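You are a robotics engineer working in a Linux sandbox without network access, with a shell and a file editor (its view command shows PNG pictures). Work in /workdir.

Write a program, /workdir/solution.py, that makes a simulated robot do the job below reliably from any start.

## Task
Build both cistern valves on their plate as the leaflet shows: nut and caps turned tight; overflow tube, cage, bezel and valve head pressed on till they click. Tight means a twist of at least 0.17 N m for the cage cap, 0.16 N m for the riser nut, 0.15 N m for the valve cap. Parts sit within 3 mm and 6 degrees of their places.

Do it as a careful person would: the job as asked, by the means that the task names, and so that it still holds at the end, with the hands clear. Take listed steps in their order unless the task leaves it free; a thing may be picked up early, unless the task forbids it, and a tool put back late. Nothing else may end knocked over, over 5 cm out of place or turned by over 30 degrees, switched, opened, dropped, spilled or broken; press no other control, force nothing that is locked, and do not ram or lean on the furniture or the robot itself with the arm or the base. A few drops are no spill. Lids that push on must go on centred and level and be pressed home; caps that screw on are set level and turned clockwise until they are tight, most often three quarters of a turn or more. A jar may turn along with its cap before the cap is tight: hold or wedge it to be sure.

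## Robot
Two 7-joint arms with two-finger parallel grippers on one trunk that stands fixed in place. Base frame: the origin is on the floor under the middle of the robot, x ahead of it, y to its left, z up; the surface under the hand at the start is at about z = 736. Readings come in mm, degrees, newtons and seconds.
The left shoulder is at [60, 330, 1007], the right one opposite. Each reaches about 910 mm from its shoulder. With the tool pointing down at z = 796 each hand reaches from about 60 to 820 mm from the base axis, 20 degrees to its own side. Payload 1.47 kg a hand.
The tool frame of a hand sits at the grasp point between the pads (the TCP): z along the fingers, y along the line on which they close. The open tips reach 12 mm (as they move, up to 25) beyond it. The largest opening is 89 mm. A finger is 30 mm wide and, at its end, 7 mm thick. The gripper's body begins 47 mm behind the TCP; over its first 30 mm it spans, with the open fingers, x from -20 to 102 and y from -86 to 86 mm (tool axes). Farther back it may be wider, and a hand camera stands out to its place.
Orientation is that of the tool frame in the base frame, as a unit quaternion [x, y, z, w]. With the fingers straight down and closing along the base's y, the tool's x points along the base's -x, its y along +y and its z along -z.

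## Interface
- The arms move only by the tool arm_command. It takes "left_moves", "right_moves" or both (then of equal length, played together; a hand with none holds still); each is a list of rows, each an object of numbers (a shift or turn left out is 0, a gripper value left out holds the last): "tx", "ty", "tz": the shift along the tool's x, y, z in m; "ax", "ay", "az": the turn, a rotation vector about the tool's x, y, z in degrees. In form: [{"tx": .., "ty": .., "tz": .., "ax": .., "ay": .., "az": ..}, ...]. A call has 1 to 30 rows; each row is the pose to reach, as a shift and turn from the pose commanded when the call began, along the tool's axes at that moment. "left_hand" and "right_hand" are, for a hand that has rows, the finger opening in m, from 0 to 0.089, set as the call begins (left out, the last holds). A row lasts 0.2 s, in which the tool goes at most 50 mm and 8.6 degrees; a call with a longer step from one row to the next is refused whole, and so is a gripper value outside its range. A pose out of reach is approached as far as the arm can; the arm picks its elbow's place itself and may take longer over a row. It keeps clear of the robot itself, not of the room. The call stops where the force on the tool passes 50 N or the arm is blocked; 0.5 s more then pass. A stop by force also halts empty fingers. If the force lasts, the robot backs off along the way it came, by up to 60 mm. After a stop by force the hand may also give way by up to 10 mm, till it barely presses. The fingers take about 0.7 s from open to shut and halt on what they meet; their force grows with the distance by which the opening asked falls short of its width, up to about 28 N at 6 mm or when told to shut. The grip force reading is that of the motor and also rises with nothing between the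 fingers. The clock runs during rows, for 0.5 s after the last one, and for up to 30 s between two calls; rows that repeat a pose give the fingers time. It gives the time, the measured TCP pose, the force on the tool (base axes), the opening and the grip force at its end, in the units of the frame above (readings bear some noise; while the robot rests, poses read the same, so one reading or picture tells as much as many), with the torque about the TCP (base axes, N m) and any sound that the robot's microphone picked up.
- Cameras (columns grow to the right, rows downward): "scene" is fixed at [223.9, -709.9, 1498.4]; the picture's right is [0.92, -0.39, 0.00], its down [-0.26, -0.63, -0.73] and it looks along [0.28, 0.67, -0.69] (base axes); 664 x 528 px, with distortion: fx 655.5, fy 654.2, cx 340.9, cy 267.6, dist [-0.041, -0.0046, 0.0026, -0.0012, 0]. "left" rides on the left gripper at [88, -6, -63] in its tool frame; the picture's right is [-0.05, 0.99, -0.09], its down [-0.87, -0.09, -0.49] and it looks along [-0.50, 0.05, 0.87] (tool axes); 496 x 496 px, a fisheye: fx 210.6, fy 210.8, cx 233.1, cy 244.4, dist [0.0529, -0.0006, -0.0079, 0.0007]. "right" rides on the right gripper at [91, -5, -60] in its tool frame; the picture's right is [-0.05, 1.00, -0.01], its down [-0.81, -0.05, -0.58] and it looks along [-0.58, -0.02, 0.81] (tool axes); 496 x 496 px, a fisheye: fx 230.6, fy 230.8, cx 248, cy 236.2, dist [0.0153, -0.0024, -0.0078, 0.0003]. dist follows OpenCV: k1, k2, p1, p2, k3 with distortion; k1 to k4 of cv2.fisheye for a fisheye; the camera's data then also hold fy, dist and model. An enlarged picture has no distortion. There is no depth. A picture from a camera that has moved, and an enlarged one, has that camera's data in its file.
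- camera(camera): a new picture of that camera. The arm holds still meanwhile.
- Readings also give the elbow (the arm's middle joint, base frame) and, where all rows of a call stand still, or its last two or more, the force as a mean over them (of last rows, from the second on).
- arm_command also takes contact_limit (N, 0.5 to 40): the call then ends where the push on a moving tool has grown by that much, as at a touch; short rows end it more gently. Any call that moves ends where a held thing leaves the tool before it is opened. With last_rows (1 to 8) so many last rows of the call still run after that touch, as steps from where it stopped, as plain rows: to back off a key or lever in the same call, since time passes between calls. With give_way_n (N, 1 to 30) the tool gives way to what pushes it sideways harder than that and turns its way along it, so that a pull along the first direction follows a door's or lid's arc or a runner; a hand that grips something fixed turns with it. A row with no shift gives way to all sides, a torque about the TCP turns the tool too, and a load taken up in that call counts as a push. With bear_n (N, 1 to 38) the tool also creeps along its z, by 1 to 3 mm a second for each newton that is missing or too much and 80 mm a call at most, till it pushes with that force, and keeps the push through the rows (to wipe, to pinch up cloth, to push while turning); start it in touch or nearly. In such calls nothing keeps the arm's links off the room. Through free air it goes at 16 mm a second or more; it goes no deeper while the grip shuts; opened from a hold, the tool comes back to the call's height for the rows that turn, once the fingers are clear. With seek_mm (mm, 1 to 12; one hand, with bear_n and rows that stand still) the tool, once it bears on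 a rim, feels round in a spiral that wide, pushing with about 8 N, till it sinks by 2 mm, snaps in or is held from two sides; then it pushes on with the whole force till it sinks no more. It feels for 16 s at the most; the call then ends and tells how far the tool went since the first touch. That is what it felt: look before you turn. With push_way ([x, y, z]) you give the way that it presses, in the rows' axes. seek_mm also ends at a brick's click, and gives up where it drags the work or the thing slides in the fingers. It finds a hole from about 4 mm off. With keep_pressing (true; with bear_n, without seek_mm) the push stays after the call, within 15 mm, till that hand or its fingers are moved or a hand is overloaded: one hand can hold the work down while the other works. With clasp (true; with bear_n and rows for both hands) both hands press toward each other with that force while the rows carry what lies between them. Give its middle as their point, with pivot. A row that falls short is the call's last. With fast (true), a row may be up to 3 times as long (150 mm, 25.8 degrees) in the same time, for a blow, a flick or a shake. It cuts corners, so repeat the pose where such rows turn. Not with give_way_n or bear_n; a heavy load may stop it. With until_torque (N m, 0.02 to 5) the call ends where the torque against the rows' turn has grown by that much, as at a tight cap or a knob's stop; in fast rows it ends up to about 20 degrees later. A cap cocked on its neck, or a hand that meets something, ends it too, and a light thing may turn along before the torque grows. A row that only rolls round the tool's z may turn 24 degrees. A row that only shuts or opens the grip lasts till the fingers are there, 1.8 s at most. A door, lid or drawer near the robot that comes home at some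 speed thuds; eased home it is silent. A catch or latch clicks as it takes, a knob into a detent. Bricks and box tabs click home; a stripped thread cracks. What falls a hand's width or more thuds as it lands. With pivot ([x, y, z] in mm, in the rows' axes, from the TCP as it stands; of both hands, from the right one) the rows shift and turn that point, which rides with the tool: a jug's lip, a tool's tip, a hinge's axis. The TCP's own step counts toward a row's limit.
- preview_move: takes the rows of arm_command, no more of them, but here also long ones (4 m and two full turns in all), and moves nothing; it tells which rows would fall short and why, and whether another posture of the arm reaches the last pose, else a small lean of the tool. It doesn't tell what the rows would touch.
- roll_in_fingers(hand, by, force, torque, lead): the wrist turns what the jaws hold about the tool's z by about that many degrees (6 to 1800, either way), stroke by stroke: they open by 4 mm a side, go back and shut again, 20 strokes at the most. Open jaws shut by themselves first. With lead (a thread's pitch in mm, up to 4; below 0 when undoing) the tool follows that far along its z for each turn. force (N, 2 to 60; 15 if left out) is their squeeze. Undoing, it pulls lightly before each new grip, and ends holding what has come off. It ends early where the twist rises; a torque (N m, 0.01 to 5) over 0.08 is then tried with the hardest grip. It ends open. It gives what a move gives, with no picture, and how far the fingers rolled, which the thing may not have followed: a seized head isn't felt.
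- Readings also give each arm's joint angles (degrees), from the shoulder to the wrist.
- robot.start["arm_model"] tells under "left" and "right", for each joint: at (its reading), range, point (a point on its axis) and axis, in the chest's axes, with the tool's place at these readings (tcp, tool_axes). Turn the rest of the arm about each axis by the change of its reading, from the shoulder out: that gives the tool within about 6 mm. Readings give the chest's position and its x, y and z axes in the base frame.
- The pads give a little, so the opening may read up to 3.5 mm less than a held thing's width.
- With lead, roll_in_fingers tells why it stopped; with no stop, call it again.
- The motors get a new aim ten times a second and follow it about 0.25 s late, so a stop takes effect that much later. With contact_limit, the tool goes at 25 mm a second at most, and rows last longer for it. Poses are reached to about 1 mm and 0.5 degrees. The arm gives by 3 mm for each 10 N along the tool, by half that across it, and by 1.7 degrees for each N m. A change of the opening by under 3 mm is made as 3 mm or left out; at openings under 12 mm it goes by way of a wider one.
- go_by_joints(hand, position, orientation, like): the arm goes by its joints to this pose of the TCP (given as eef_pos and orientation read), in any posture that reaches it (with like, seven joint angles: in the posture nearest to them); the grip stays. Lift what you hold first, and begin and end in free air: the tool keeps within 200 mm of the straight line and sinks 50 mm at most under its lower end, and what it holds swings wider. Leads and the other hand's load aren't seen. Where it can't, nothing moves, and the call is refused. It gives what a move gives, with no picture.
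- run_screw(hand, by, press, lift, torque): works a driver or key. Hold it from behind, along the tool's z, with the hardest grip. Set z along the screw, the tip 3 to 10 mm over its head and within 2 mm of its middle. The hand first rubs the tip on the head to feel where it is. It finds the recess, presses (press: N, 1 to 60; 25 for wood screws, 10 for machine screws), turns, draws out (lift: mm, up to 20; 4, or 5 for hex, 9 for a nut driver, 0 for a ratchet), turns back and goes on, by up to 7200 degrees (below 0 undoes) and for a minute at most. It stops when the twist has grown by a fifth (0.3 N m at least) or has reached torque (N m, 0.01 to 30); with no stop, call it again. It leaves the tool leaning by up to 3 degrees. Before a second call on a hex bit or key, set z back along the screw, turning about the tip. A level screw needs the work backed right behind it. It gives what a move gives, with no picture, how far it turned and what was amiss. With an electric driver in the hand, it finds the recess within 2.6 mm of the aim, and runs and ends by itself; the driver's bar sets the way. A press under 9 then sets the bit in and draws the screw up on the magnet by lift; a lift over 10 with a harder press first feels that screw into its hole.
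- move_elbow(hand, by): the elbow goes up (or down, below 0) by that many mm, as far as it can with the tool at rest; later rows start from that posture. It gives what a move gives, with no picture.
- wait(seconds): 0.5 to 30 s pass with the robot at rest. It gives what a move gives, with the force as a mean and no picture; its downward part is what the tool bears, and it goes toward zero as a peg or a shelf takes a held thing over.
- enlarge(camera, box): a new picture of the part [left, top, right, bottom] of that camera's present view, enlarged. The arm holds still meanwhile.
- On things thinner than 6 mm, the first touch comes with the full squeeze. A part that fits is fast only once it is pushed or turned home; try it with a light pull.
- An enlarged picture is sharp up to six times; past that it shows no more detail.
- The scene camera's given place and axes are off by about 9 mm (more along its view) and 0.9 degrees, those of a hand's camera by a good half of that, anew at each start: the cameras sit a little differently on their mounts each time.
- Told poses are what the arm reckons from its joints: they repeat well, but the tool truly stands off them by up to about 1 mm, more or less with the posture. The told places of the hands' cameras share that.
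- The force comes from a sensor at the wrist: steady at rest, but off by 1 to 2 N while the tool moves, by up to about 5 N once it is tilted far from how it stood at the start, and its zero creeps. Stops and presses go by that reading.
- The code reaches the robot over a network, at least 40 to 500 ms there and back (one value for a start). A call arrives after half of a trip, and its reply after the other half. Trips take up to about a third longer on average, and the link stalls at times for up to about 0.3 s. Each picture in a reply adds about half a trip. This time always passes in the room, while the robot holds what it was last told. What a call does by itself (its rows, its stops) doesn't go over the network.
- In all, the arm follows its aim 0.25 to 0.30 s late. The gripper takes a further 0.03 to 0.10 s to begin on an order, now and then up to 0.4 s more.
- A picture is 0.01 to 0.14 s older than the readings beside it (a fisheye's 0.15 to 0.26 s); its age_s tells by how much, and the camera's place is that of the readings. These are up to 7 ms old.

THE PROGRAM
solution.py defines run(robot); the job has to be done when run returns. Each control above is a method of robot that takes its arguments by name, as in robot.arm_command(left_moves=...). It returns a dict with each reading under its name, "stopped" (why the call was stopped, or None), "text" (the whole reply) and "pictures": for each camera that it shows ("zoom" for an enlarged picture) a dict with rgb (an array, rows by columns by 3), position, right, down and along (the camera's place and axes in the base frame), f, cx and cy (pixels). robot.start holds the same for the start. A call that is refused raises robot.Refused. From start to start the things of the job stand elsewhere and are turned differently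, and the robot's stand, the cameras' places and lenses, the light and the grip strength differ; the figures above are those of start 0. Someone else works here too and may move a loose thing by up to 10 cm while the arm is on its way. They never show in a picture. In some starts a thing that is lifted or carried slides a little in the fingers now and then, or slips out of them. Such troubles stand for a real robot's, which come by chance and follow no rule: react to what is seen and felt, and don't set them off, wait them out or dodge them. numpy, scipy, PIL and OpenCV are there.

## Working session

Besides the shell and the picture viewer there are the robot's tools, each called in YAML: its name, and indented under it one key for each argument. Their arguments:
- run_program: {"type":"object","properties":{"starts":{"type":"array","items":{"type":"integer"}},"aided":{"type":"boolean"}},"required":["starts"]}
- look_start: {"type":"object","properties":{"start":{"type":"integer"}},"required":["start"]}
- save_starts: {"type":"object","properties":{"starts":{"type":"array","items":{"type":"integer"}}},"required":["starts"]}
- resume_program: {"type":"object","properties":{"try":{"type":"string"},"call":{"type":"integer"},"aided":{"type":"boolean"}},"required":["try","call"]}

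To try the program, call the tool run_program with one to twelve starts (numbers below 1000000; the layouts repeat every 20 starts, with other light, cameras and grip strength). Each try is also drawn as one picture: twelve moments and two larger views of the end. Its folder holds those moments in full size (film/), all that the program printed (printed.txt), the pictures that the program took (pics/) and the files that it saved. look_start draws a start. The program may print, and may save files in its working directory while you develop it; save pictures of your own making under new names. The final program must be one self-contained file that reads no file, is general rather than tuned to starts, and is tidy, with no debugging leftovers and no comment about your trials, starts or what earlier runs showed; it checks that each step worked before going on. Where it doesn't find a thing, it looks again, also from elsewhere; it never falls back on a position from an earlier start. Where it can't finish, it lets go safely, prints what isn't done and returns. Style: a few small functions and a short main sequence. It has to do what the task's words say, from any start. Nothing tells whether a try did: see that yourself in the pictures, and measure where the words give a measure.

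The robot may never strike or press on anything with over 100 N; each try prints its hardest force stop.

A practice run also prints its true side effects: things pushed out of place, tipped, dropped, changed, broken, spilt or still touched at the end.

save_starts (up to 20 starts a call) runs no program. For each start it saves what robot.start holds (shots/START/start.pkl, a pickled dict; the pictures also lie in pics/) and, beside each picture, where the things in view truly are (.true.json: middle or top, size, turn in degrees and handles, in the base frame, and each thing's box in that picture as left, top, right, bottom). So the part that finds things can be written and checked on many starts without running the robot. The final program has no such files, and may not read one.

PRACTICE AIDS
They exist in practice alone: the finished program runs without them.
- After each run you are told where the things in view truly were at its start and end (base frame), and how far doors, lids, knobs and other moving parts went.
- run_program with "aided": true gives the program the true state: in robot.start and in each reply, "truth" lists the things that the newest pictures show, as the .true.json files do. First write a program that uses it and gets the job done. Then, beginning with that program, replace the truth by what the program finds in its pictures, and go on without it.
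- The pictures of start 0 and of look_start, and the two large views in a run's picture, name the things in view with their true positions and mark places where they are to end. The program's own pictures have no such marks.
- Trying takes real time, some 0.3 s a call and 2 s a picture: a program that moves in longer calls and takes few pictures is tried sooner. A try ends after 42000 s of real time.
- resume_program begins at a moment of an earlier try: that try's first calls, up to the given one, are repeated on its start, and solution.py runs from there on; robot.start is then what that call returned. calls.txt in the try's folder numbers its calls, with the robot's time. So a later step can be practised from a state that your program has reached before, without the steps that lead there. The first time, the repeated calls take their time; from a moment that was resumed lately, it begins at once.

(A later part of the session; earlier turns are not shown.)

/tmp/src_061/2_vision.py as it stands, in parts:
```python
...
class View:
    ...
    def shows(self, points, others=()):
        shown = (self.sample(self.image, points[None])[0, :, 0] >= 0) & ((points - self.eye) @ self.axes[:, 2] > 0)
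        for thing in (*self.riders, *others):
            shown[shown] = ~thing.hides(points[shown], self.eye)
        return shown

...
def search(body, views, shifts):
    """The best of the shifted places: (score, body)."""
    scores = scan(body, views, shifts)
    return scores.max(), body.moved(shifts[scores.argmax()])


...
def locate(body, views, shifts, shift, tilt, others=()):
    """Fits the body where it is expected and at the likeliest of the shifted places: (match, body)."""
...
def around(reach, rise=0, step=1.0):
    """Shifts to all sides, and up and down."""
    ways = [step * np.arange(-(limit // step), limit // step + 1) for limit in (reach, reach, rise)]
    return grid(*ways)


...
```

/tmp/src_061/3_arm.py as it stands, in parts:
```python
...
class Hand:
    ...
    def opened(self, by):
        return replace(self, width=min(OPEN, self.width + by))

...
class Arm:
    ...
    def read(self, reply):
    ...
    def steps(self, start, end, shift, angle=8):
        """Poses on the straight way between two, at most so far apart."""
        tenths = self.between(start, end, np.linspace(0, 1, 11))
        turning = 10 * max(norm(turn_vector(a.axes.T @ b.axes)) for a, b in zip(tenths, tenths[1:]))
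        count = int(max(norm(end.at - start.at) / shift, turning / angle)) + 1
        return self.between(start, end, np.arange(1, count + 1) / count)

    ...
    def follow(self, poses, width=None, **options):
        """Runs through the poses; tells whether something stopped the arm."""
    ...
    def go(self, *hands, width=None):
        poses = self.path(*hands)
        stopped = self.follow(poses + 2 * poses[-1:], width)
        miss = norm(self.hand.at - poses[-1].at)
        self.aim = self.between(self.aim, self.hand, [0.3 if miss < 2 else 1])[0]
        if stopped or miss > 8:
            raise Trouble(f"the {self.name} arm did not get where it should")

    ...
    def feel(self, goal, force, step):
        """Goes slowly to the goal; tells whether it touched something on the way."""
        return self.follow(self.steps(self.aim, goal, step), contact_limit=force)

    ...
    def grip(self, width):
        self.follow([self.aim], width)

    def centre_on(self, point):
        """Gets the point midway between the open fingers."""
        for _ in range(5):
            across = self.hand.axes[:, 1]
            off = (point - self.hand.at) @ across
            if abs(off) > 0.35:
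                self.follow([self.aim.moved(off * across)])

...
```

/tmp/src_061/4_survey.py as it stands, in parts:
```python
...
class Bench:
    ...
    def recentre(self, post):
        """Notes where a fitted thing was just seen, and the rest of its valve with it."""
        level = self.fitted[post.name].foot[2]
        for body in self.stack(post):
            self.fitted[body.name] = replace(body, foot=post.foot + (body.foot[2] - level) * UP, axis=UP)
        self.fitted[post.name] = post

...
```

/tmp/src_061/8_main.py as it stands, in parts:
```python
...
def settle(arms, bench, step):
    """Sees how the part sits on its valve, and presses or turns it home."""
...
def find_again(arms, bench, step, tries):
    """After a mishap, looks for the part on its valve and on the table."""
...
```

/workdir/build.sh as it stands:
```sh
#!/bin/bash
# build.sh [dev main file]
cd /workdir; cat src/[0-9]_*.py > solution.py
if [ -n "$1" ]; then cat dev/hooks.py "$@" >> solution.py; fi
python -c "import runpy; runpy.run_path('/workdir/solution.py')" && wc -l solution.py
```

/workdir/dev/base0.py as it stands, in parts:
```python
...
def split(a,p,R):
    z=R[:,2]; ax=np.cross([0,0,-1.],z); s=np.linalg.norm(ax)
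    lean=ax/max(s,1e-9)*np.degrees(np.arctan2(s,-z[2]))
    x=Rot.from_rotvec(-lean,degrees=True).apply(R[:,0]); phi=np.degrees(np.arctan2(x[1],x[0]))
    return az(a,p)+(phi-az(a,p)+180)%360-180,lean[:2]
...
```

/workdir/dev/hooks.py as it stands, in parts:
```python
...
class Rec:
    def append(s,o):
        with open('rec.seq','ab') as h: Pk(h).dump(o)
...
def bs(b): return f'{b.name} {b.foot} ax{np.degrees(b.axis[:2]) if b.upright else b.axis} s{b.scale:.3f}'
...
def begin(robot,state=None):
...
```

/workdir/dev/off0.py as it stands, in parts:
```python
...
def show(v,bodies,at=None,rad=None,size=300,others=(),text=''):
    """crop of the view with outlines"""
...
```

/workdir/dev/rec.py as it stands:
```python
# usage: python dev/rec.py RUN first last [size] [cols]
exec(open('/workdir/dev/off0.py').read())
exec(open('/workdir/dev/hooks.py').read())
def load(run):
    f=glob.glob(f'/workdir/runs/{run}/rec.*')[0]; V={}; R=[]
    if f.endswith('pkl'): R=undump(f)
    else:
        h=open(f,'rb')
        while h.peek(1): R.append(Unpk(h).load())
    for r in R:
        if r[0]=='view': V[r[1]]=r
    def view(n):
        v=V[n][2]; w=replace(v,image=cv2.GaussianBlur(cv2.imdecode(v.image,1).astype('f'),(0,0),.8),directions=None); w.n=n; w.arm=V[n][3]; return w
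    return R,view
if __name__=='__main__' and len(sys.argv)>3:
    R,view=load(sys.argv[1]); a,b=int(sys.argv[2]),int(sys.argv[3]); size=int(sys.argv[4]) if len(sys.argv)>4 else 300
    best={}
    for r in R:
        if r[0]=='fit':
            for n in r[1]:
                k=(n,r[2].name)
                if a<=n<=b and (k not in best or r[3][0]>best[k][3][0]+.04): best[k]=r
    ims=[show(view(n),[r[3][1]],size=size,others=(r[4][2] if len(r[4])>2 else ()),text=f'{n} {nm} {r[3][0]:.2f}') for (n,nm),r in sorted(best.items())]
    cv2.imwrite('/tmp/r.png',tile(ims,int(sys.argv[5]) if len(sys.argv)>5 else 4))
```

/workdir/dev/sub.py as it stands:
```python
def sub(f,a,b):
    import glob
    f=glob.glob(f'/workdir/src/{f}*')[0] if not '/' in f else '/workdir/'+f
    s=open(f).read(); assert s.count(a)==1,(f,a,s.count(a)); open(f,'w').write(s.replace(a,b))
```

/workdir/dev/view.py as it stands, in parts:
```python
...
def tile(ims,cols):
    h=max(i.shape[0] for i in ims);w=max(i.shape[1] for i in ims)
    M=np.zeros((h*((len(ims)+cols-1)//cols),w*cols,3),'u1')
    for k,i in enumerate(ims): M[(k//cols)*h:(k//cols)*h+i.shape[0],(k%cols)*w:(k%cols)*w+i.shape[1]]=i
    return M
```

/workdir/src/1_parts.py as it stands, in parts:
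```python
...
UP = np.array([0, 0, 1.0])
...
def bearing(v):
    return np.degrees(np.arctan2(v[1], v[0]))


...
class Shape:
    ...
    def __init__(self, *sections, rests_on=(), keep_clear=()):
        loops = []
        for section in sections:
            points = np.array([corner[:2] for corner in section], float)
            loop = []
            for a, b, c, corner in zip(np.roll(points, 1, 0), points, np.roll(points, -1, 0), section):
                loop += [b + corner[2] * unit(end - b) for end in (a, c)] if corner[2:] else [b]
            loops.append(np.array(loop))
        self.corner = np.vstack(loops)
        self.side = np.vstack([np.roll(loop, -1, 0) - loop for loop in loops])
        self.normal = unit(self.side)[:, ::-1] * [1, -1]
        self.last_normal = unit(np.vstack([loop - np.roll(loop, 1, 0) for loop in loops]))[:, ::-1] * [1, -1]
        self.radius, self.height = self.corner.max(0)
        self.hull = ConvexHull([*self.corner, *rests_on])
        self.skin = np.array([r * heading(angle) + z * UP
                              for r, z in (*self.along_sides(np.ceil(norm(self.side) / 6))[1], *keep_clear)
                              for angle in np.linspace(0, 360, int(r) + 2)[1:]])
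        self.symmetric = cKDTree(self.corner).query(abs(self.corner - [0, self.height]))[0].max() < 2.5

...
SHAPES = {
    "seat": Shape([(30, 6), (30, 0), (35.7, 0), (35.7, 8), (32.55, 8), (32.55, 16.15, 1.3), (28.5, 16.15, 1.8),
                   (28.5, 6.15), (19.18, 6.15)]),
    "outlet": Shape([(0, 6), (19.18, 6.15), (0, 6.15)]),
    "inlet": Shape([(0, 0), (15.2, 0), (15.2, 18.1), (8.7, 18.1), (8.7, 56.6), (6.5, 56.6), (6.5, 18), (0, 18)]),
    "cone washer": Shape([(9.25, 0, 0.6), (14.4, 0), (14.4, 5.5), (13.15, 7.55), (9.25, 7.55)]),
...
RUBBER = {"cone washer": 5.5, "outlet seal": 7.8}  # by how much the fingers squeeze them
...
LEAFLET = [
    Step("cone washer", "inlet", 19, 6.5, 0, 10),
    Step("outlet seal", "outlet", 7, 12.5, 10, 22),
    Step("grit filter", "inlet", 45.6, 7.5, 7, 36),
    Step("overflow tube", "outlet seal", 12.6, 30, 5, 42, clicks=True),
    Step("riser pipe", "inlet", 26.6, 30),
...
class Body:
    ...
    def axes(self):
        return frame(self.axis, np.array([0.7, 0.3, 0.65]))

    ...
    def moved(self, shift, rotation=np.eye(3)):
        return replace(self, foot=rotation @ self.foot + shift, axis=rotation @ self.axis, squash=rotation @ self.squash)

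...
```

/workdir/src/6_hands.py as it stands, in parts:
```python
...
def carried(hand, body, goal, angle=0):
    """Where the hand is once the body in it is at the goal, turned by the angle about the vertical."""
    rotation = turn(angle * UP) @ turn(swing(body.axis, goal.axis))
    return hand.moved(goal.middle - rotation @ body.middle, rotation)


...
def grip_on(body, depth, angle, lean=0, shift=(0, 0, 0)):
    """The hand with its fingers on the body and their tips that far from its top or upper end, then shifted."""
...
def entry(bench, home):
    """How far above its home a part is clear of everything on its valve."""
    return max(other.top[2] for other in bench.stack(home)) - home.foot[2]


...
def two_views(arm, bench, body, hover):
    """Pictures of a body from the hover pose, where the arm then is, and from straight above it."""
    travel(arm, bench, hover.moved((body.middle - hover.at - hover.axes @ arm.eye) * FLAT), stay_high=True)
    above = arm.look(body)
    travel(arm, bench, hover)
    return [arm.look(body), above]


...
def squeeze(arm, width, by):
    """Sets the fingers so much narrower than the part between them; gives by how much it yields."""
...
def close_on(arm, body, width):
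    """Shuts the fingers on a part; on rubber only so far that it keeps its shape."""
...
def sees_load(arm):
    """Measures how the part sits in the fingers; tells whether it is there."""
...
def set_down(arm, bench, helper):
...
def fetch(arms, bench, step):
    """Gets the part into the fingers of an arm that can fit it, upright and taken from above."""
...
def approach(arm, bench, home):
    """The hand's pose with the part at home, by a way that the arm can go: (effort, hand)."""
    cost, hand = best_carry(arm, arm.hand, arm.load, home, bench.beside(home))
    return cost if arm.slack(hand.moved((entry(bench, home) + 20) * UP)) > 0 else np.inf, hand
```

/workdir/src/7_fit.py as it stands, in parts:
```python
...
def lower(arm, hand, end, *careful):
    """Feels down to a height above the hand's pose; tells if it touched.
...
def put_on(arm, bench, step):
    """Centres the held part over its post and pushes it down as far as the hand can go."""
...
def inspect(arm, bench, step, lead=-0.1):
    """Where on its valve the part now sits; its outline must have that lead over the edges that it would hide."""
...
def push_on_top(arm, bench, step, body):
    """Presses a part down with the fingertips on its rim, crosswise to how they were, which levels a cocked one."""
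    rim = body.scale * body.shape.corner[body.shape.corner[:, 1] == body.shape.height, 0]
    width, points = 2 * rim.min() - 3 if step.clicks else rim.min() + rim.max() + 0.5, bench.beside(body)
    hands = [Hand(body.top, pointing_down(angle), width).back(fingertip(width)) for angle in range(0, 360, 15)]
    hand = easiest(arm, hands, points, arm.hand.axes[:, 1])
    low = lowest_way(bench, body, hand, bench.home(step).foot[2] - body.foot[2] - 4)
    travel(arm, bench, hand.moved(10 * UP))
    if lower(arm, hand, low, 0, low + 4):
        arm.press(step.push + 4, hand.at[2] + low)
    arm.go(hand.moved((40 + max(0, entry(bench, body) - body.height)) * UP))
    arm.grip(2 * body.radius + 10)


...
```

```bash
cd /workdir && grep -E "^stock" runs/062_start25/printed.txt | grep -o "cone washer [^;]*" | head -4; cat > /tmp/b.py <<'E'
exec(open('/workdir/dev/rec.py').read())
R,view=load('062_start25')
ims=[];last=[]
for r in R:
    if r[0]=='view': last.append(r[1]); T=r[4]
    if r[0]=='stock' and len(ims)<4:
        b=r[2]['loose'].get('cone washer'); print(r[1],b and bs(b),[x for x in T if x['name']=='cone washer'])
        p=np.array([439,-141,750.])
        for n in last[-12:]:
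            v=view(n)
            if v.shows(p[None])[0]: ims.append(show(v,[b],p,70,400,text=str(n)))
cv2.imwrite('/tmp/r.png',tile(ims[:4],4))
E
python /tmp/b.py | cut -c1-400
```

```text
cone washer [ 441. -140.  743.]
cone washer [673. 118. 744.]
cone washer [673. 117. 743.]
cone washer [673. 117. 743.]
[-172, -180] None [{'name': 'cone washer', 'centre': [439.0, -141.0, 754.0], 'size': [31.0, 31.0, 8.0], 'yaw': 30.0, 'tilt': 146, 'foot_top_z': [739.0, 769.0]}]Traceback (most recent call last):
  File "/tmp/b.py", line 11, in <module>
    if v.shows(p[None])[0]: ims.append(show(v,[b],p,70,400,text=str(n)))
                                       ~~~~^^^^^^^^^^^^^^^^^^^^^^^^^^^^
  File "<string>", line 28, in show
  File "/workdir/src/2_vision.py", line 46, in outline
    points, tangents, contour = body.outline(self.eye, count)
                                ^^^^^^^^^^^^
AttributeError: 'NoneType' object has no attribute 'outline'
```

View /tmp/r.png

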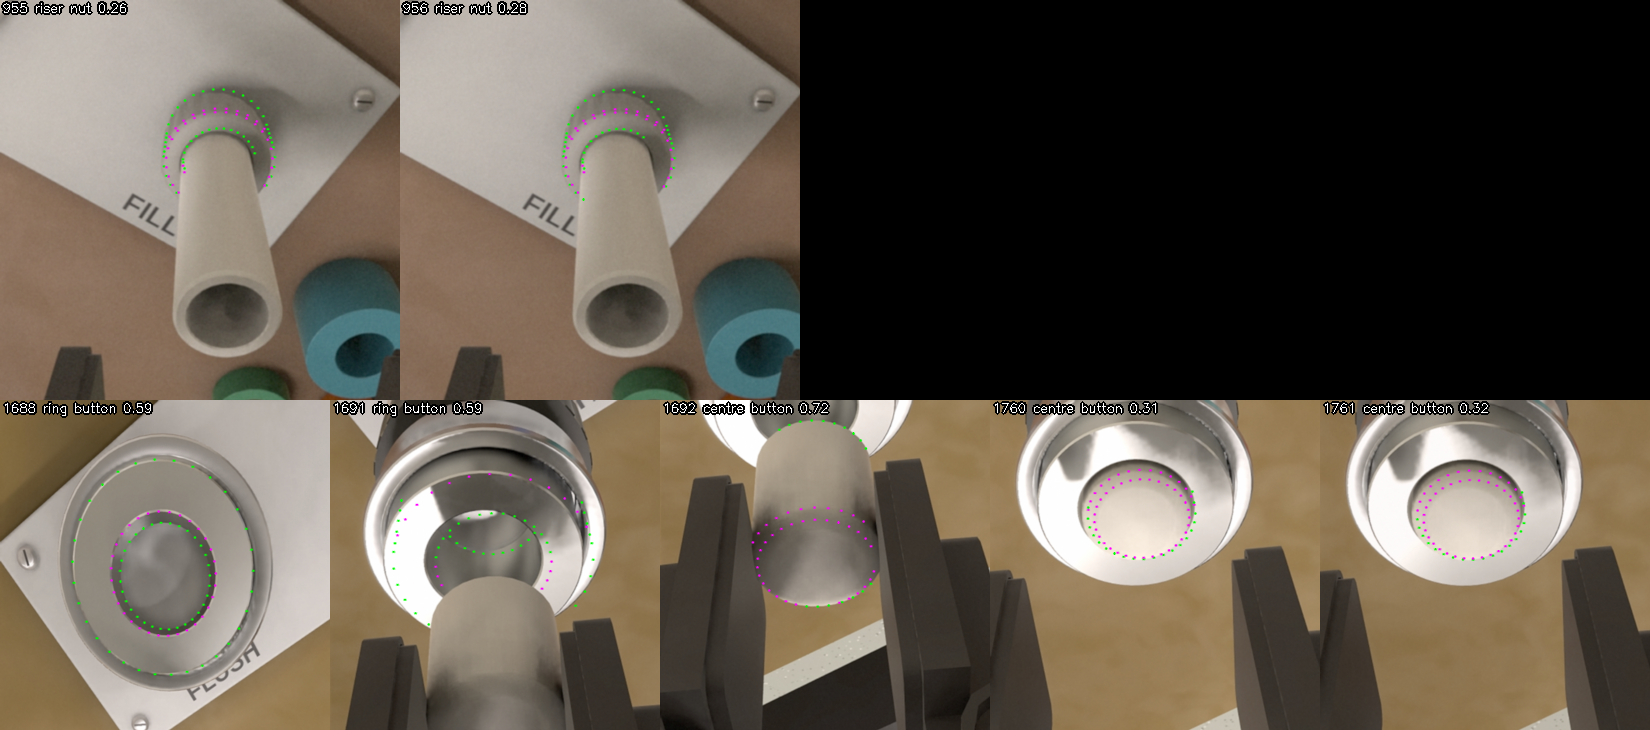

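```bash
cd /workdir && cat > dev/wash.py <<'E'
import re,glob,sys
rows=[]
for f in sorted(sum((glob.glob(f'runs/{a}*/printed.txt') for a in sys.argv[1:]),[])):
    m=re.search(r'== cone washer at.*?(?=\n== |\Z)',open(f).read(),re.S)
    if not m: continue
    for part in m[0].split('\n grip ')[1:]:
        c=re.findall(r'(?:w (\S+) (\S+) [^\n]*\n)?  close cone washer (\S+) (?:\S+ )?(\S+)\n',part)
        if not c: continue
        res='DROP' if re.search('slipped|come along|stopped on its way',part) else ''
        p=re.search(r'put_on cone washer \[ *(\S+) +(\S+) +(\S+) *\] low \S+ rise (\S+)',part)
        if p: res+='in%.0f'%(float(p[4])-float(p[3]))+('p' if re.search(r'press[^\n]*\n put_on',part) else '')
        if 'not on its valve' in part: res+=' OFF'
        if 'too high' in part: res+=' HIGH'
        rows.append((-float(c[-1][3]),c[-1][1],res,f[5:8]+'.'+f[14:16].strip('/')))
print('; '.join('%.1f/%s %s'%r[:3]+(' '+r[3] if not re.fullmatch(r'in1\dp?',r[2]) else '') for r in sorted(rows)))
E
python dev/wash.py 04 05 060 061
```

```text
1.2/0.7 in12; 1.2/1.5 DROP 057.12; 1.2/1.8 DROP 057.12; 1.3/0.4 in12p; 1.3/0.6 in12; 1.3/0.7 in12p HIGH 054.6; 1.3/0.9 in12; 1.3/1.1 DROP OFF 054.6; 1.4/0.7 DROP 057.12; 1.4/1.2 DROP 057.12; 1.4/1.3 in12; 1.4/1.5 DROP 050.2; 1.4/1.7 DROP 057.12; 1.5/1.1 in12p; 1.5/1.2 DROP 060.24; 1.5/1.2 DROP 061.25; 1.5/1.5 in12; 1.5/1.8 in12; 1.6/0.8 in12; 1.6/0.9 in12p; 1.6/0.9 in13p; 1.6/0.9 in14p; 1.6/1.1 DROP 059.38; 1.6/1.3 DROP 061.43; 1.6/1.3 in12; 1.6/1.3 in12; 1.6/1.5 DROP 061.59; 1.6/1.5 in12; 1.7/0.8 DROP 060.35; 1.7/1.0 in14p; 1.7/1.1 in12p; 1.7/1.7 in12; 1.7/1.9 in12; 1.7/1.9 in12; 1.8/0.2 in12; 1.8/0.7 DROP 060.12; 1.8/0.9 in12; 1.8/1.1 in12; 1.8/1.1 in12p; 1.8/1.1 in13; 1.8/1.2 in12; 1.8/1.2 in12; 1.8/1.3 DROP 060.12; 1.8/1.3 in12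; 1.8/1.3 in12; 1.8/1.4 in14p; 1.8/1.7 in12; 1.9/0.7 in12; 1.9/1.0 in12; 1.9/1.1 in12; 1.9/1.5 in12; 1.9/1.8 in12; 2.0/0.0 DROP 050.5; 2.0/0.6 in12; 2.0/1.0 in12; 2.0/1.0 in12p; 2.0/1.1 in11; 2.0/1.3 in12; 2.1/0.9 in12; 2.1/0.9 in12; 2.1/1.2 in12; 2.1/1.3 in12
```

```bash
cd /workdir && cat > dev/m_x.py <<'E'
STATE='/workdir/runs/061_start25/state124.pkl'
def run(robot):
    try:
        robot,arms,bench=begin(robot,STATE)
        step=LEAFLET[0]
        G=globals(); G['ease']=lambda arm:None
        _p=push_on_top
        def pot(arm,bench,step,body):
            with suppress(Trouble): inspect(arm,bench,step)
            _p(arm,bench,step,body)
        G['push_on_top']=pot
        _r=release
        def rel(arm,rise):
            sees_load(arm); return _r(arm,rise)
        G['release']=rel
        for by in (5.5,5.5,4,4,3.2,3.2):
          try:
            RUBBER[step.name]=by; print('TRY',by)
            arm=fetch(arms,bench,step)
            put_on(arm,bench,step)
            body=settle(arms,bench,step)
            hand=grip_on(body,5.5,bearing(arm.hand.axes[:,0]))
            arm.go(hand.opened(10).moved(20*UP),width=hand.width+10); arm.feel(hand,3,2); arm.centre_on(body.middle)
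            RUBBER[step.name]=2.6; close_on(arm,body,hand.width)
            arm.follow(arm.steps(arm.aim,arm.aim.moved(50*UP),4))
            squeeze(arm,hand.width,6)
            if not sees_load(arm): break
            set_down(arm,bench,arm)
          except Trouble as e:
            print('TROUBLE',e); find_again(arms,bench,step,1)
    except Exception:
        traceback.print_exc(file=sys.stdout)
    print(' '*4000)
E
./build.sh dev/m_x.py; cat > dev/w.sh <<'E'
grep -E "TRY|close|LOAD|TROUBLE|At the|Error|thud|put_on|after|lower|TRUE" runs/$1/printed.txt | sed "s/cone washer //; s/  */ /g; s/ levels.*//" | cut -c1-${3:-170} | head -${2:-70}
E
```

```text
1777 solution.py
```

resume_program:
  try: "061_start25"
  call: 124
  aided: true

```text
start 25: the program ran to its end; ended at 628 s after 281 calls; force stops 1, the hardest at 68 N; side effects: none; picture: runs/063_start25/film.png
truly, at the start (base frame, mm): outlet seal middle [533.0, 129.0, 752.0], turned -153.0 degrees; half flush float middle [397.0, 85.0, 756.0], turned 148.0 degrees; float spacer middle [541.0, 370.0, 752.0], turned -80.0 degrees; full flush float middle [375.0, -247.0, 752.0], turned 143.0 degrees; ring button middle [492.0, 261.0, 755.0], turned 78.0 degrees; centre button middle [732.0, 258.0, 757.0], turned 27.0 degrees; cone washer middle [336.0, -113.0, 747.0], turned 177.0 degrees; grit filter middle [641.0, -75.0, 754.0], turned 11.0 degrees; riser pipe middle [378.0, 0.0, 791.0], turned 64.0 degrees; float stop middle [394.0, -303.0, 750.0], turned 3.0 degrees; fill float middle [459.0, -252.0, 765.0], turned -107.0 degrees; diaphragm middle [368.0, -520.0, 751.0], turned -155.0 degrees; overflow tube middle [644.0, -188.0, 761.0], turned -21.0 degrees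; valve cage middle [611.0, 259.0, 779.0], turned 96.0 degrees; cage cap middle [617.0, -454.0, 756.0], turned 152.0 degrees; button bezel middle [341.0, 240.0, 758.0], turned 8.0 degrees
truly, at the end (base frame, mm): outlet seal middle [533.0, 129.0, 752.0], turned -153.0 degrees; half flush float middle [397.0, 85.0, 756.0], turned 148.0 degrees; float spacer middle [541.0, 370.0, 752.0], turned -80.0 degrees; full flush float middle [375.0, -247.0, 752.0], turned 143.0 degrees; ring button middle [492.0, 261.0, 755.0], turned 78.0 degrees; centre button middle [732.0, 258.0, 757.0], turned 27.0 degrees; cone washer middle [471.0, -159.0, 759.0], turned -95.0 degrees; grit filter middle [641.0, -75.0, 754.0], turned 11.0 degrees; riser pipe middle [378.0, 0.0, 791.0], turned 64.0 degrees; float stop middle [394.0, -303.0, 750.0], turned 3.0 degrees; fill float middle [459.0, -252.0, 765.0], turned -107.0 degrees; diaphragm middle [368.0, -520.0, 751.0], turned -155.0 degrees; overflow tube middle [644.0, -188.0, 761.0], turned -21.0 degrees; valve cage middle [611.0, 259.0, 779.0], turned 96.0 degrees; cage cap middle [617.0, -454.0, 756.0], turned 152.0 degrees; button bezel middle [341.0, 240.0, 758.0], turned 8.0 degrees
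```

```bash
cd /workdir && bash dev/w.sh 063_start25
```

```text
TRY 5.5
 close 31.0 5.5 -4.5
 LOAD right 0.80 [-0.38 -0.09 -0.26]
 LOAD right 0.80 [-0.04 -0.28 0.1 ]
 lower #159 [28.53 40.53 40.53 0. ] 43.0<0.6> 41.8<0.6> 40.9<1.2> 40.3<0.6> 39.9<0.3>1(1) 39.0<0.5>2(1) 38.5<0.4> end [-0.23 0.27]
 put_on [-0.34 0.02 28.78] low 28.533760872497623 rise 40.5
 LOAD right 0.44 [ 0.1 -0.1 4.58]
 after 0.71 col 0.2 [ 0.19 -0.22 -1.16] right hid 0.20
 TRUE [509.0, -138.0, 778.0] yaw -177.0 tilt 0
 lower #187 [-44.53 0. -40.53] 2.6<0.1> 1.5<0.3>1(0) 0.4<0.2> 0.4<0.2> -0.6<0.3>1(0) -1.7<0.4>1(0) -2.6<0.3> -3.7<0.5> -38.0<0.5>0(1) -38.9<0.3> -40.0<0.9> -40.7<0.3> -40
 after 0.74 col 0.4 [ 0.69 0.3 -1.14] right hid 0.30
 TRUE [509.0, -138.0, 778.0] yaw -177.0 tilt 0
 close 31.0 2.6 -0.2
 close 31.0 6.0 -0.2
 LOAD right 0.80 [-0.08 -0.1 -0.39]
TROUBLE the right arm was stopped on its way
 LOAD right 0.12 [-0.09 -0.03 9.55]
TRY 5.5
 close 31.0 5.5 -4.2
 LOAD right 0.51 [-0.04 -0.38 0.38]
 LOAD right 0.51 [-0.18 0.13 -0.15]
 lower #250 [28.53 40.53 40.53 0. ] 42.8<0.1> 42.1<0.3>0(1) 42.1<0.3> 41.6<0.2>1(1) 41.0<0.4> end [-0.01 -0.17]
 put_on [-1.3 0.09 28.41] low 28.533760872497623 rise 40.5
 LOAD right 0.46 [-0.11 -0.07 9.63]
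 after 0.58 col 9.2 [ 0.38 0.16 -4.26] right hid 0.33
 lower #273 [-44.53 0. -40.53] 2.9<0.2> 1.6<0.2> 0.8<0.2> -0.5<0.1> -1.0<0.6> -2.0<0.3> -3.0<0.5> -3.9<0.4> -6.2<0.4>0(1) end [-0.38 -0.01]
TROUBLE the right arm did not get where it should
 after 0.52 col 7.0 [ 0.51 -0.08 -4.41] right hid 0.42
TRY 4
TROUBLE the is not where it was
TRY 4
TROUBLE the is not where it was
TRY 3.2
TROUBLE the is not where it was
TRY 3.2
TROUBLE the is not where it was
```

```bash
cd /workdir && awk '/#19[0-9] /{on=1} on' runs/063_start25/printed.txt | grep -v "fit loc\|^ *$\|^stock" | sed 's/  */ /g; s/ q \[.*//' | head -42 | cut -c1-220; python dev/rec.py 063_start25 225 280 300 6
```

```text
 #193 291s arm_ r {} 4 [508.0, -137.5, 807.3] F [-0.5, -0.5, 1.3] M [0.12, -0.04, 0.0] w 24.8 0.0 stopped in row 4 (right hand): the held thing left the tool; the commanded 
 press #194 [ 14. 800.15] 803.1:8(3) 803.0:12(3) 802.9:14(3) 802.9:16(3) 802.8:20(5) 803.4:2(1) drift [0.8 0.6]
 #196 295s arm_ r {'right_hand': 0.041} 1 [507.5, -137.5, 888.3] F [-0.1, -0.4, 0.1] M [0.07, -0.02, -0.01] w 40.8 0.0 
 fit [197] 0.30 inlet [ 510.1 -137.33 750.78] ax[-0. -0.] s1.078
 after 0.74 col 0.4 [ 0.69 0.3 -1.14] right cone washer hid 0.30
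 TRUE cone washer [509.0, -138.0, 778.0] yaw -177.0 tilt 0 levels [22.35 29.77]
 #200 302s arm_ r {'right_hand': 0.0284} 1 [507.7, -137.3, 801.4] F [-0.4, -0.5, 0.1] M [0.08, -0.07, 0.0] w 30.8 4.9 
 close cone washer 31.0 2.6 -0.2
 #202 307s arm_ r {'right_hand': 0.025} 1 [507.5, -137.5, 851.5] F [-0.2, -0.2, -0.2] M [0.04, -0.03, 0.0] w 30.8 18.2 
 close cone washer 31.0 6.0 -0.2
 LOAD cone washer right 0.80 [-0.08 -0.1 -0.39]
 held [ 0.24 -0.08 27.59] [-0.13 0.23] [([2.0, 0.3, -2.9], 1)]
 spot [ 507.85 -557.91 766.72] [-0.17 0.2 6.87]
 #204 312s arm_ r {} 22 [506.1, -467.7, 832.8] F [-0.2, -0.8, -0.1] M [0.1, -0.02, -0.01] w 24.5 0.0 stopped in row 19 (right hand): the held thing left the tool; the commanded 
TROUBLE the right arm was stopped on its way
 LOAD cone washer right 0.12 [-0.09 -0.03 9.55]
 held [ 0.24 -0.08 27.59] [-0.13 0.23] []
TRY 5.5
 grip right [ 510.55 -406.38 765.92] [ -0. 0. -70.38] w 31.0 22
 measure cone washer right 0.63 col 0.5 [ 1.03 0.47 -0.33]
 #230 354s arm_ r {'contact_limit': 3} 11 [506.5, -406.9, 765.5] F [-0.3, -0.6, 0.2] M [0.1, -0.05, -0.01] w 53.2 0.1 stopped in row 8 (right hand): the force on the tool changed by as much as 
 press #232 [ 2. 754.81] 761.4:4(1) 761.6:1(1) drift [ 0.8 -0.1]
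 TOUCH cone washer right 0.78 table 0.32
 #234 360s arm_ r {'right_hand': 0.0255} 1 [507.4, -406.4, 770.4] F [-0.5, -0.3, 0.5] M [0.13, -0.07, -0.01] w 26.8 3.9 
 close cone washer 31.0 5.5 -4.2
 LOAD cone washer right 0.51 [-0.04 -0.38 0.38]
 held [-0.02 -0.03 26.46] [ 0.43 -0.09] [([2.6, -0.3, -2.9], 180)]
 measure inlet right 0.83 [ 0.08 -0. -0.05]
 LOAD cone washer right 0.51 [-0.18 0.13 -0.15]
 held [ 0.1 -0.21 26.61] [ 0.59 -0.08] [([1.9, 0.6, -3.1], 179)]
 #250 383s arm_ r {'contact_limit': 3} 1 [507.2, -138.1, 842.6] F [-0.4, -0.4, 0.3] M [0.1, -0.04, 0.0] w 26.5 2.9 stopped in row 1 (right hand): the force on the tool changed by as much as 
 lower #250 [28.53 40.53 40.53 0. ] 42.8<0.1> 42.1<0.3>0(1) 42.1<0.3> 41.6<0.2>1(1) 41.0<0.4> end [-0.01 -0.17]
 press #258 [ 10. 826.21] 838.5:3(1) 837.1:4(1) 835.2:3(0) 832.8:3(0) 830.7:3(1) 829.3:4(1) 826.5:4(0) 826.1:1(0) drift [-0.9 0.1]
 put_on cone washer [-1.3 0.09 28.41] low 28.533760872497623 rise 40.5
 LOAD cone washer right 0.46 [-0.11 -0.07 9.63]
 held [ 0.15 -0.35 16.98] [ 0.68 -0.12] [([1.8, 0.5, -5.8], 174)]
 fit [262] 0.33 inlet [ 510.11 -137.83 750.68] ax[-0. -0.] s1.078
 after 0.58 col 9.2 [ 0.38 0.16 -4.26] right cone washer hid 0.33
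 #273 411s arm_ r {'contact_limit': 3} 12 [507.7, -137.3, 842.4] F [-0.8, -1.0, 0.5] M [0.08, 0.0, -0.01] w 24.5 0.7 stopped in row 3 (right hand): the force on the tool changed by as much as 
 lower #273 [-44.53 0. -40.53] 2.9<0.2> 1.6<0.2> 0.8<0.2> -0.5<0.1> -1.0<0.6> -2.0<0.3> -3.0<0.5> -3.9<0.4> -6.2<0.4>0(1) end [-0.38 -0.01]
 press #296 [ 14. 800.11] 838.4:4(2) 838.2:5(3) 838.0:8(3) 837.6:12(4) 834.2:2(1) 827.9:3(4) 826.1:3(4) 824.9:5(3) 823.7:6(4) 822.0:7(4) 821.0:8(5) 819.1:8(5) 818.1:9(4) 816.0:9(3) 814.1:8(3) 811.8:8(3) 809.3:8(3) 808.0:
 #297 438s arm_ r {} 4 [504.2, -138.8, 826.6] F [-2.0, -1.3, 2.9] M [0.15, -0.09, -0.01] w 26.8 6.5 stopped in row 3 (right hand): the force on the tool passed its limit at 68 
```

View /tmp/r.png

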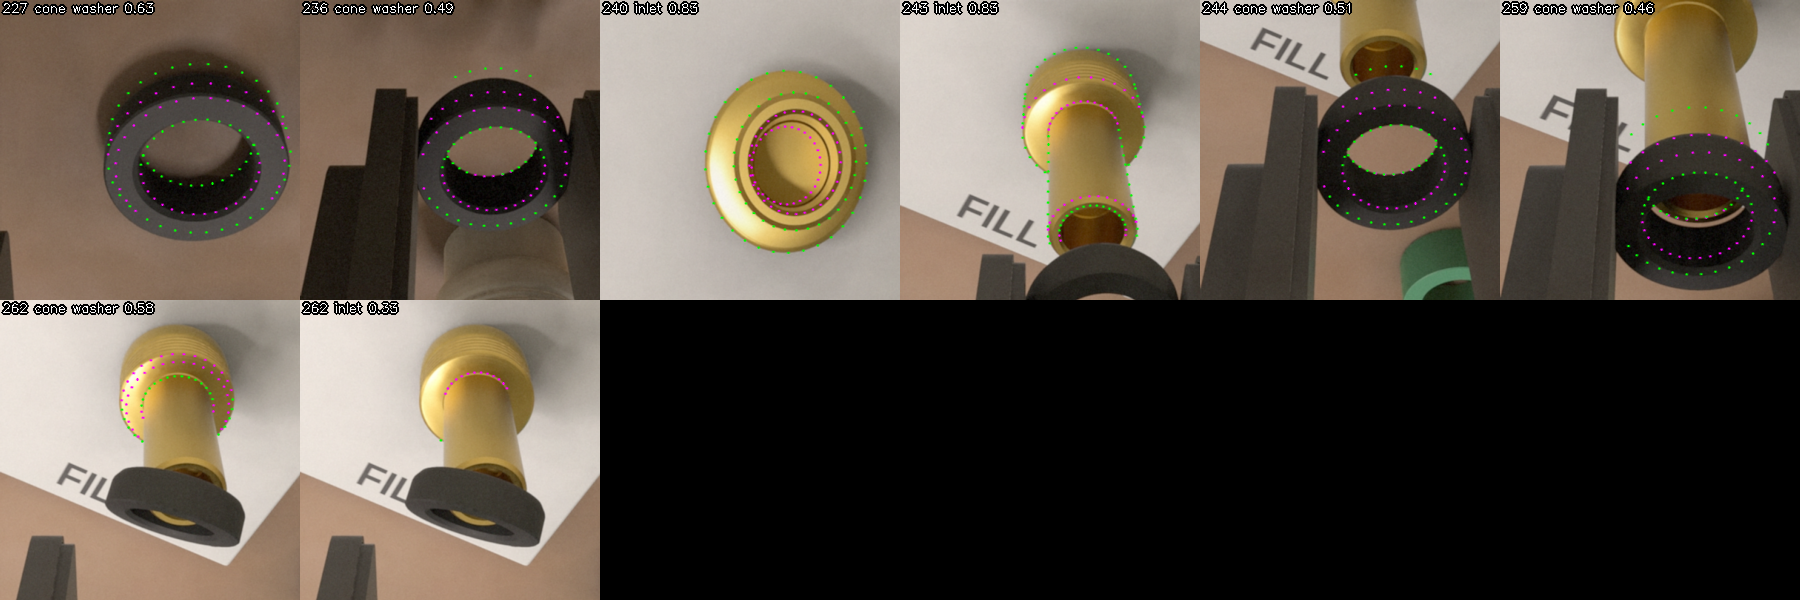

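```bash
cd /workdir && grep "fit loc \[227" runs/063_start25/printed.txt; python - <<'E'
exec(open('dev/sub.py').read())
sub('7_','''    arm.go(hand.moved((40 + max(0, entry(bench, body) - body.height)) * UP))
    arm.grip(2 * body.radius + 10)
''','''    arm.feel(arm.aim.moved(4 * UP), 8, 2)
    arm.grip(2 * body.radius + 10)
    arm.go(hand.moved((40 + max(0, entry(bench, body) - body.height)) * UP))
''')
E
cat > dev/m_x.py <<'E'
STATE='/workdir/runs/061_start40/state127.pkl'
def run(robot):
    try:
        robot,arms,bench=begin(robot,STATE)
        step=LEAFLET[0]; post=bench.fitted['inlet']
        for by in (3.3,5.5):
            RUBBER[step.name]=by; print('TRY',by)
            arm=None
            for dx,dy in ((0,0),(.7,0),(-.7,0),(0,.7),(0,-.7),(1.2,0),(-1.2,0),(0,1.2),(0,-1.2)):
                arm=arm or fetch(arms,bench,step)
                home=bench.home(step); rise=entry(bench,home)
                hover = approach(arm, bench, home)[1].moved((rise + 20) * UP)
                views = two_views(arm, bench, post, hover)
                bench.recentre(locate(post, views, around(4), (2, 2, 2), 0, [])[1])
                if not sees_load(arm): return
                home=bench.home(step); hand=carried(arm.hand,arm.load,home); hand=hand.moved(hand.axes@[dx,dy,0])
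                arm.go(hand.moved((rise + 4.5) * UP))
                F=arm.force
                t=lower(arm,hand,rise-3.4,rise)
                if t: arm.feel(arm.hand.moved((hand.at[2]+rise-3.4-arm.hand.at[2])*UP),8,1)
                F=arm.force-F; z=arm.load.foot[2]; ok=sees_load(arm)
                print('RES',by,'sq %.1f'%(2*home.radius-arm.hand.width),(dx,dy),'touch' if t else '','slid %.1f'%(arm.load.foot[2]-z),F,ok)
                arm.feel(hover,8,4); sees_load(arm)
                if abs(arm.load.foot[2]-arm.hand.lowest+1)>2.5: set_down(arm,bench,arm); arm=None
            if arm: set_down(arm,bench,arm)
    except Exception:
        traceback.print_exc(file=sys.stdout)
    print(' '*4000)
E
./build.sh dev/m_x.py
```

```text
  fit loc [227, 224] 0.63 cone washer [ 509.64 -407.05  738.67] ax[-0.  0.] s1.078 [-0.92 -0.66 -0.33]
1773 solution.py
```

resume_program:
  try: "061_start40"
  call: 127
  aided: true

```text
start 40: the program ran to its end; ended at 309 s after 99 calls; force stops 0; side effects: the hand isn't clear of fill washer; picture: runs/064_start40/film.png
truly, at the start (base frame, mm): outlet seal middle [352.0, 148.0, 744.0], turned 122.0 degrees; half flush float middle [620.0, -9.0, 748.0], turned 7.0 degrees; float spacer middle [576.0, 354.0, 744.0], turned 172.0 degrees; full flush float middle [394.0, -223.0, 744.0], turned 60.0 degrees; ring button middle [315.0, 52.0, 747.0], turned 123.0 degrees; centre button middle [301.0, -100.0, 749.0], turned 153.0 degrees; cone washer middle [451.0, -97.0, 740.0], turned 16.0 degrees; grit filter middle [359.0, -292.0, 746.0], turned -150.0 degrees; riser pipe middle [523.0, -166.0, 780.0], turned 109.0 degrees; float stop middle [584.0, -221.0, 743.0], turned 152.0 degrees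; fill float middle [654.0, -328.0, 756.0], turned 61.0 degrees; diaphragm middle [510.0, -295.0, 744.0], turned -111.0 degrees; overflow tube middle [595.0, 94.0, 752.0], turned -25.0 degrees; valve cage middle [611.0, 493.0, 768.0], turned 26.0 degrees; cage cap middle [636.0, 87.0, 748.0], turned 171.0 degrees; button bezel middle [498.0, 220.0, 750.0], turned -41.0 degrees
truly, at the end (base frame, mm): outlet seal middle [352.0, 148.0, 744.0], turned 122.0 degrees; half flush float middle [620.0, -9.0, 748.0], turned 7.0 degrees; float spacer middle [576.0, 354.0, 744.0], turned 172.0 degrees; full flush float middle [394.0, -223.0, 744.0], turned 60.0 degrees; ring button middle [315.0, 52.0, 747.0], turned 123.0 degrees; centre button middle [301.0, -100.0, 749.0], turned 153.0 degrees; cone washer middle [501.0, -13.0, 800.0], turned -1.0 degrees; grit filter middle [359.0, -292.0, 746.0], turned -150.0 degrees; riser pipe middle [523.0, -166.0, 780.0], turned 109.0 degrees; float stop middle [584.0, -221.0, 743.0], turned 152.0 degrees; fill float middle [654.0, -328.0, 756.0], turned 61.0 degrees; diaphragm middle [510.0, -295.0, 744.0], turned -111.0 degrees; overflow tube middle [595.0, 94.0, 752.0], turned -25.0 degrees; valve cage middle [611.0, 493.0, 768.0], turned 26.0 degrees; cage cap middle [636.0, 87.0, 748.0], turned 171.0 degrees; button bezel middle [498.0, 220.0, 750.0], turned -41.0 degrees
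3] 38.3<0.2> 37.2<0.2> 37.2<0.2> 35.4<0.9> 35.4<0.5> 34.3<0.5> 33.4<0.6> 33.2<0.6>0(1) end [-0.28 -0.17]
  fit loc [197] 0.51 cone washer [499.54 -12.71 801.54] ax[-0.19 -0.37] s0.961 [ 0.31  0.2  -0.31]
  LOAD cone washer right 0.51 [ 0.06  0.36 -0.31]
  held [ 1.06 -0.13 27.07] [ 0.5  -0.25] [([-0.5, 0.3, 5.2], 4)] q [53.7, 24.5, -19.6, 111.2, 11.9, 45.4, -12.1]
RES 3.3 sq 1.0 (-0.7, 0)  slid -0.3 [ 0.5  0.3 -0.1] True
  fit loc [199] 0.41 cone washer [500.07 -12.11 824.41] ax[ 0.25 -0.14] s0.961 [-0.03  0.24 -0.12]
  LOAD cone washer right 0.41 [-0.2   0.14 -0.12]
  held [ 1.19 -0.33 27.2 ] [ 0.41 -0.23] [([-0.9, -0.1, 5.0], 6)] q [53.8, 22.6, -20.0, 109.6, 10.6, 49.3, -11.2]
  fit loc [205, 202] 0.76 inlet [500.15 -12.37 750.7 ] ax[-0. -0.] s0.961 [-1.67  0.17 -0.5 ]
  fit loc [206] 0.40 cone washer [500.5  -12.1  824.67] ax[-0.01 -0.18] s0.961 [-0.12  0.05  0.06]
  LOAD cone washer right 0.40 [-0.12 -0.06  0.06]
  held [ 1.13 -0.45 27.14] [ 0.5  -0.25] [([-1.5, -0.1, 5.3], 6)] q [52.5, 22.2, -18.5, 109.9, 9.8, 48.7, -10.6]
  #214 295s arm_ r {'contact_limit': 3} 1 [499.6, -15.0, 826.5] F [-0.7, 2.1, -1.0] M [0.11, 0.01, 0.01] w 26.7 7.0 stopped in row 1 (right hand): the force on the tool changed by as much as  
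  lower #214 [32.73 36.13] 38.6<0.2> 37.7<0.2> 36.7<0.2> 36.0<1.0>1(1) 35.8<0.5>2(1) 35.6<0.4>2(3) 34.3<0.9>0(3) end [-0.44 -0.66]
  fit loc [216] 0.50 cone washer [499.81 -12.69 802.95] ax[ 0.09 -0.25] s0.961 [ 0.13  0.27 -0.12]
  LOAD cone washer right 0.50 [-0.11  0.27 -0.12]
  held [ 1.4  -0.57 27.27] [ 0.57 -0.24] [([-1.2, 0.3, 4.6], 6)] q [54.1, 24.4, -20.2, 111.0, 12.3, 45.9, -12.5]
RES 3.3 sq 1.0 (0, 0.7) touch slid -0.1 [-1.4  2.2  1.8] True
  #217 298s arm_ r {'contact_limit': 8} 6 [500.5, -15.9, 838.9] F [0.1, -0.6, -0.2] M [0.09, 0.0, 0.0] w 24.1 0.0 stopped in row 4 (right hand): the held thing left the tool; the commanded  
  fit loc [219] 0.28 cone washer [499.67 -12.07 815.07] ax[0.02 0.1 ] s0.961 [-0.25  0.19 -9.97]
  LOAD cone washer right 0.28 [-0.3  -0.06 -9.97]
  held [ 1.4  -0.57 27.27] [ 0.57 -0.24] [([-1.1, 0.7, 28.7], 22)] q [54.6, 22.5, -20.8, 109.8, 10.6, 49.2, -11.1]
  fit loc [225, 222] 0.54 inlet [500.34 -12.16 751.31] ax[-0.  0.] s0.961 [-1.48  0.37  0.11]
  fit loc [226] 0.25 cone washer [499.31 -11.75 815.42] ax[0.02 0.1 ] s0.961 [-0.31  0.21 -9.93]
  LOAD cone washer right 0.25 [-0.36 -0.09 -9.93]
  held [ 1.4  -0.57 27.27] [ 0.57 -0.24] [([-1.4, 1.0, 29.0], 22)] q [53.3, 22.2, -19.3, 109.9, 9.8, 49.1, -10.5]
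```

```bash
cd /workdir && grep -E "RES|TRY|close|Error|Trouble" runs/064_start40/printed.txt
```

```text
TRY 3.3
  close cone washer 27.7 3.3 -2.9
RES 3.3 sq 2.0 (0, 0)  slid 1.3 [-0.1 -0.1  0.8] True
RES 3.3 sq 0.6 (0.7, 0)  slid 0.0 [-1.   0.9  1.2] True
RES 3.3 sq 1.0 (-0.7, 0)  slid -0.3 [ 0.5  0.3 -0.1] True
RES 3.3 sq 1.0 (0, 0.7) touch slid -0.1 [-1.4  2.2  1.8] True
```

```bash
cd /workdir && cp src/7_fit.py /tmp/7_new.py && cp /tmp/src_061/*.py src/ && python - <<'E'
exec(open('dev/sub.py').read())
sub('7_','''    arm.go(hand.moved((40 + max(0, entry(bench, body) - body.height)) * UP))
    arm.grip(2 * body.radius + 10)
''','''    arm.feel(arm.aim.moved(4 * UP), 8, 2)
    arm.grip(2 * body.radius + 10)
    arm.go(hand.moved((40 + max(0, entry(bench, body) - body.height)) * UP))
''')
sub('1_','(1.55, 2.15)','(2, 2.9)')
sub('1_','.max() < 2.5','.max() < 1.8')
E
cat dev/gr.py; cat > /tmp/b.py <<'E'
exec(open('/workdir/dev/rec.py').read())
print([n for n,s in SHAPES.items() if s.symmetric])
for run in ['063_start25','060_start12','060_start24','057_start12','061_start59','061_start25','061_start41','061_start50']:
    R,view=load(run); o=[]
    for r in R:
        if r[0]=='locate' and len(r[1])==2 and r[2].name=='cone washer':
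            V=[view(n) for n in r[1]]
            o.append('%.2f/%.2f'%(r[3][0],locate(r[2].reversed,V,*r[4])[0]))
    print(run,*o)
E
python /tmp/b.py; python dev/gr.py inv 2>&1 | grep -i "washer\|seal"
```

```text
exec(open('/workdir/dev/rec.py').read())
def state(f):
    n,ds,b=undump(f); arms=[]
    for d in ds:
        a=Arm.__new__(Arm); a.__dict__.update(d); a.reply={a.name+'_joint angles':[0,0,0,90,0,80,1]}; arms.append(a)
    return arms,b
def chain(arms,b,step):
    out=[]
    for i in range(5):
        t0=time.time()
        try: arm,hand,room=choose_grip(arms,b,step)
        except Trouble as e: return out+[str(e)]
        body=b.loose.pop(step.name); arm.hand=arm.aim=hand; arm.holds(body); home=b.home(step)
        out.append('%s lean%.0f room%d w%.0f'%(arm.name[0],norm(arm.attitude(hand)[:2]),room,hand.width))
        if arm.held.axis[2]<-.99 and approach(arm,b,home)[0]<np.inf: arm.held=None; return out+['OK']
        try: arm.hand=choose_spot(arm,b,nearest(arms,home))
        except Trouble as e: return out+[str(e)]
        body=arm.load; arm.held=None; out[-1]+=' >tilt%.0f lean%.0f %.0fs'%(np.degrees(np.arccos(np.clip(body.axis[2],-1,1))),norm(arm.attitude(arm.hand)[:2]),time.time()-t0)
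        b.loose[step.name]=replace(body,axis=UP).lowered_to(b.level) if body.rights_itself else body
    return out+['FAIL']
if __name__=='__main__':
  for step in LEAFLET:
    if step.name in('half flush float','full flush float','ring button','float spacer'): continue
    for k in(2,1)[step.name=='outlet seal' or len(sys.argv)>1:]:
        arms,b=state('/workdir/runs/054_start5/state1681.pkl'); b.loose={}
        for s in LEAFLET[LEAFLET.index(step):]: b.fitted.pop(s.name,None)
        b.loose[step.name]=rests(step.name,b.scale,True)[k+(k-1)*20].moved(np.array([480,250,b.level]))
        print(step.name,'lying' if k==2 else 'inv',' | '.join(chain(arms,b,step)),flush=True)
['half flush float', 'float spacer', 'float stop', 'full flush float', 'fill float', 'ring button', 'centre button']
063_start25 0.87/0.70 0.63/0.73 0.59/0.60 0.21/0.31 0.22/0.14 0.40/0.26 0.27/0.16 0.36/0.34 0.31/0.21 0.14/0.22 0.26/0.40 0.16/0.27 0.34/0.36 0.63/0.60 0.60/0.60
060_start12 0.83/0.63 0.86/0.67 0.85/0.67
060_start24 0.84/0.62 0.12/0.08 0.08/0.05 0.11/0.08 0.08/0.04 0.10/0.08 0.08/0.12 0.05/0.08 0.08/0.11 0.04/0.08 0.08/0.10 0.87/0.70
057_start12 0.83/0.61 0.73/0.61 0.78/0.63 0.84/0.67 0.79/0.65 0.84/0.66
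061_start59 0.43/0.40 0.72/0.57
061_start25 0.84/0.70
061_start41 0.87/0.69
061_start50 0.81/0.66
```

```bash
cd /workdir && sed -i 's/n,ds,b=undump(f); arms=\[\]/n,ds,b=undump(f); arms=[]; b.__dict__={**Bench().__dict__,**b.__dict__}/' dev/gr.py; timeout 100 python dev/gr.py inv 2>&1 | head -3; grep -E "measure cone|TROUBLE" runs/063_start25/printed.txt | tail -10;  grep -E "^stock" runs/063_start25/printed.txt | grep -o "cone washer [^;]*"; python dev/rec.py 063_start25 300 420 220 8
```

```text
cone washer inv l lean30 room22 w31 >tilt180 lean30 1s | l lean30 room22 w31 >tilt180 lean30 1s | l lean30 room22 w31 >tilt180 lean30 1s | l lean30 room22 w31 >tilt180 lean30 1s | l lean30 room22 w31 >tilt180 lean30 1s | FAIL
outlet seal inv l lean30 room22 w60 >tilt180 lean30 3s | l lean30 room22 w60 >tilt180 lean30 3s | l lean30 room22 w60 >tilt180 lean30 3s | l lean30 room22 w60 >tilt180 lean30 3s | l lean30 room22 w60 >tilt180 lean30 3s | FAIL
grit filter inv r lean53 room22 w17 >tilt90 lean37 2s | l lean15 room22 w17 >tilt15 lean60 1s | l lean0 room22 w17 | OK
  measure cone washer right 0.63 col 0.5 [ 1.03  0.47 -0.33]
TROUBLE the right arm did not get where it should
  measure cone washer right 0.59 col 12.3 [0.35 0.09 0.39]
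TROUBLE the cone washer is not where it was
  measure cone washer right 0.40 col 2.2 [4.29 2.1  5.6 ]
TROUBLE the cone washer is not where it was
  measure cone washer right 0.63 col 10.6 [0.17 0.34 0.61]
TROUBLE the cone washer is not where it was
  measure cone washer right 0.60 col 14.5 [-0.03  0.2   0.73]
TROUBLE the cone washer is not where it was
cone washer [ 511. -406.  743.]
cone washer [ 473. -159.  755.]
cone washer [ 452. -164.  767.]
cone washer [ 472. -159.  757.]
cone washer [ 472. -159.  755.]
cone washer [ 452. -161.  767.]
```

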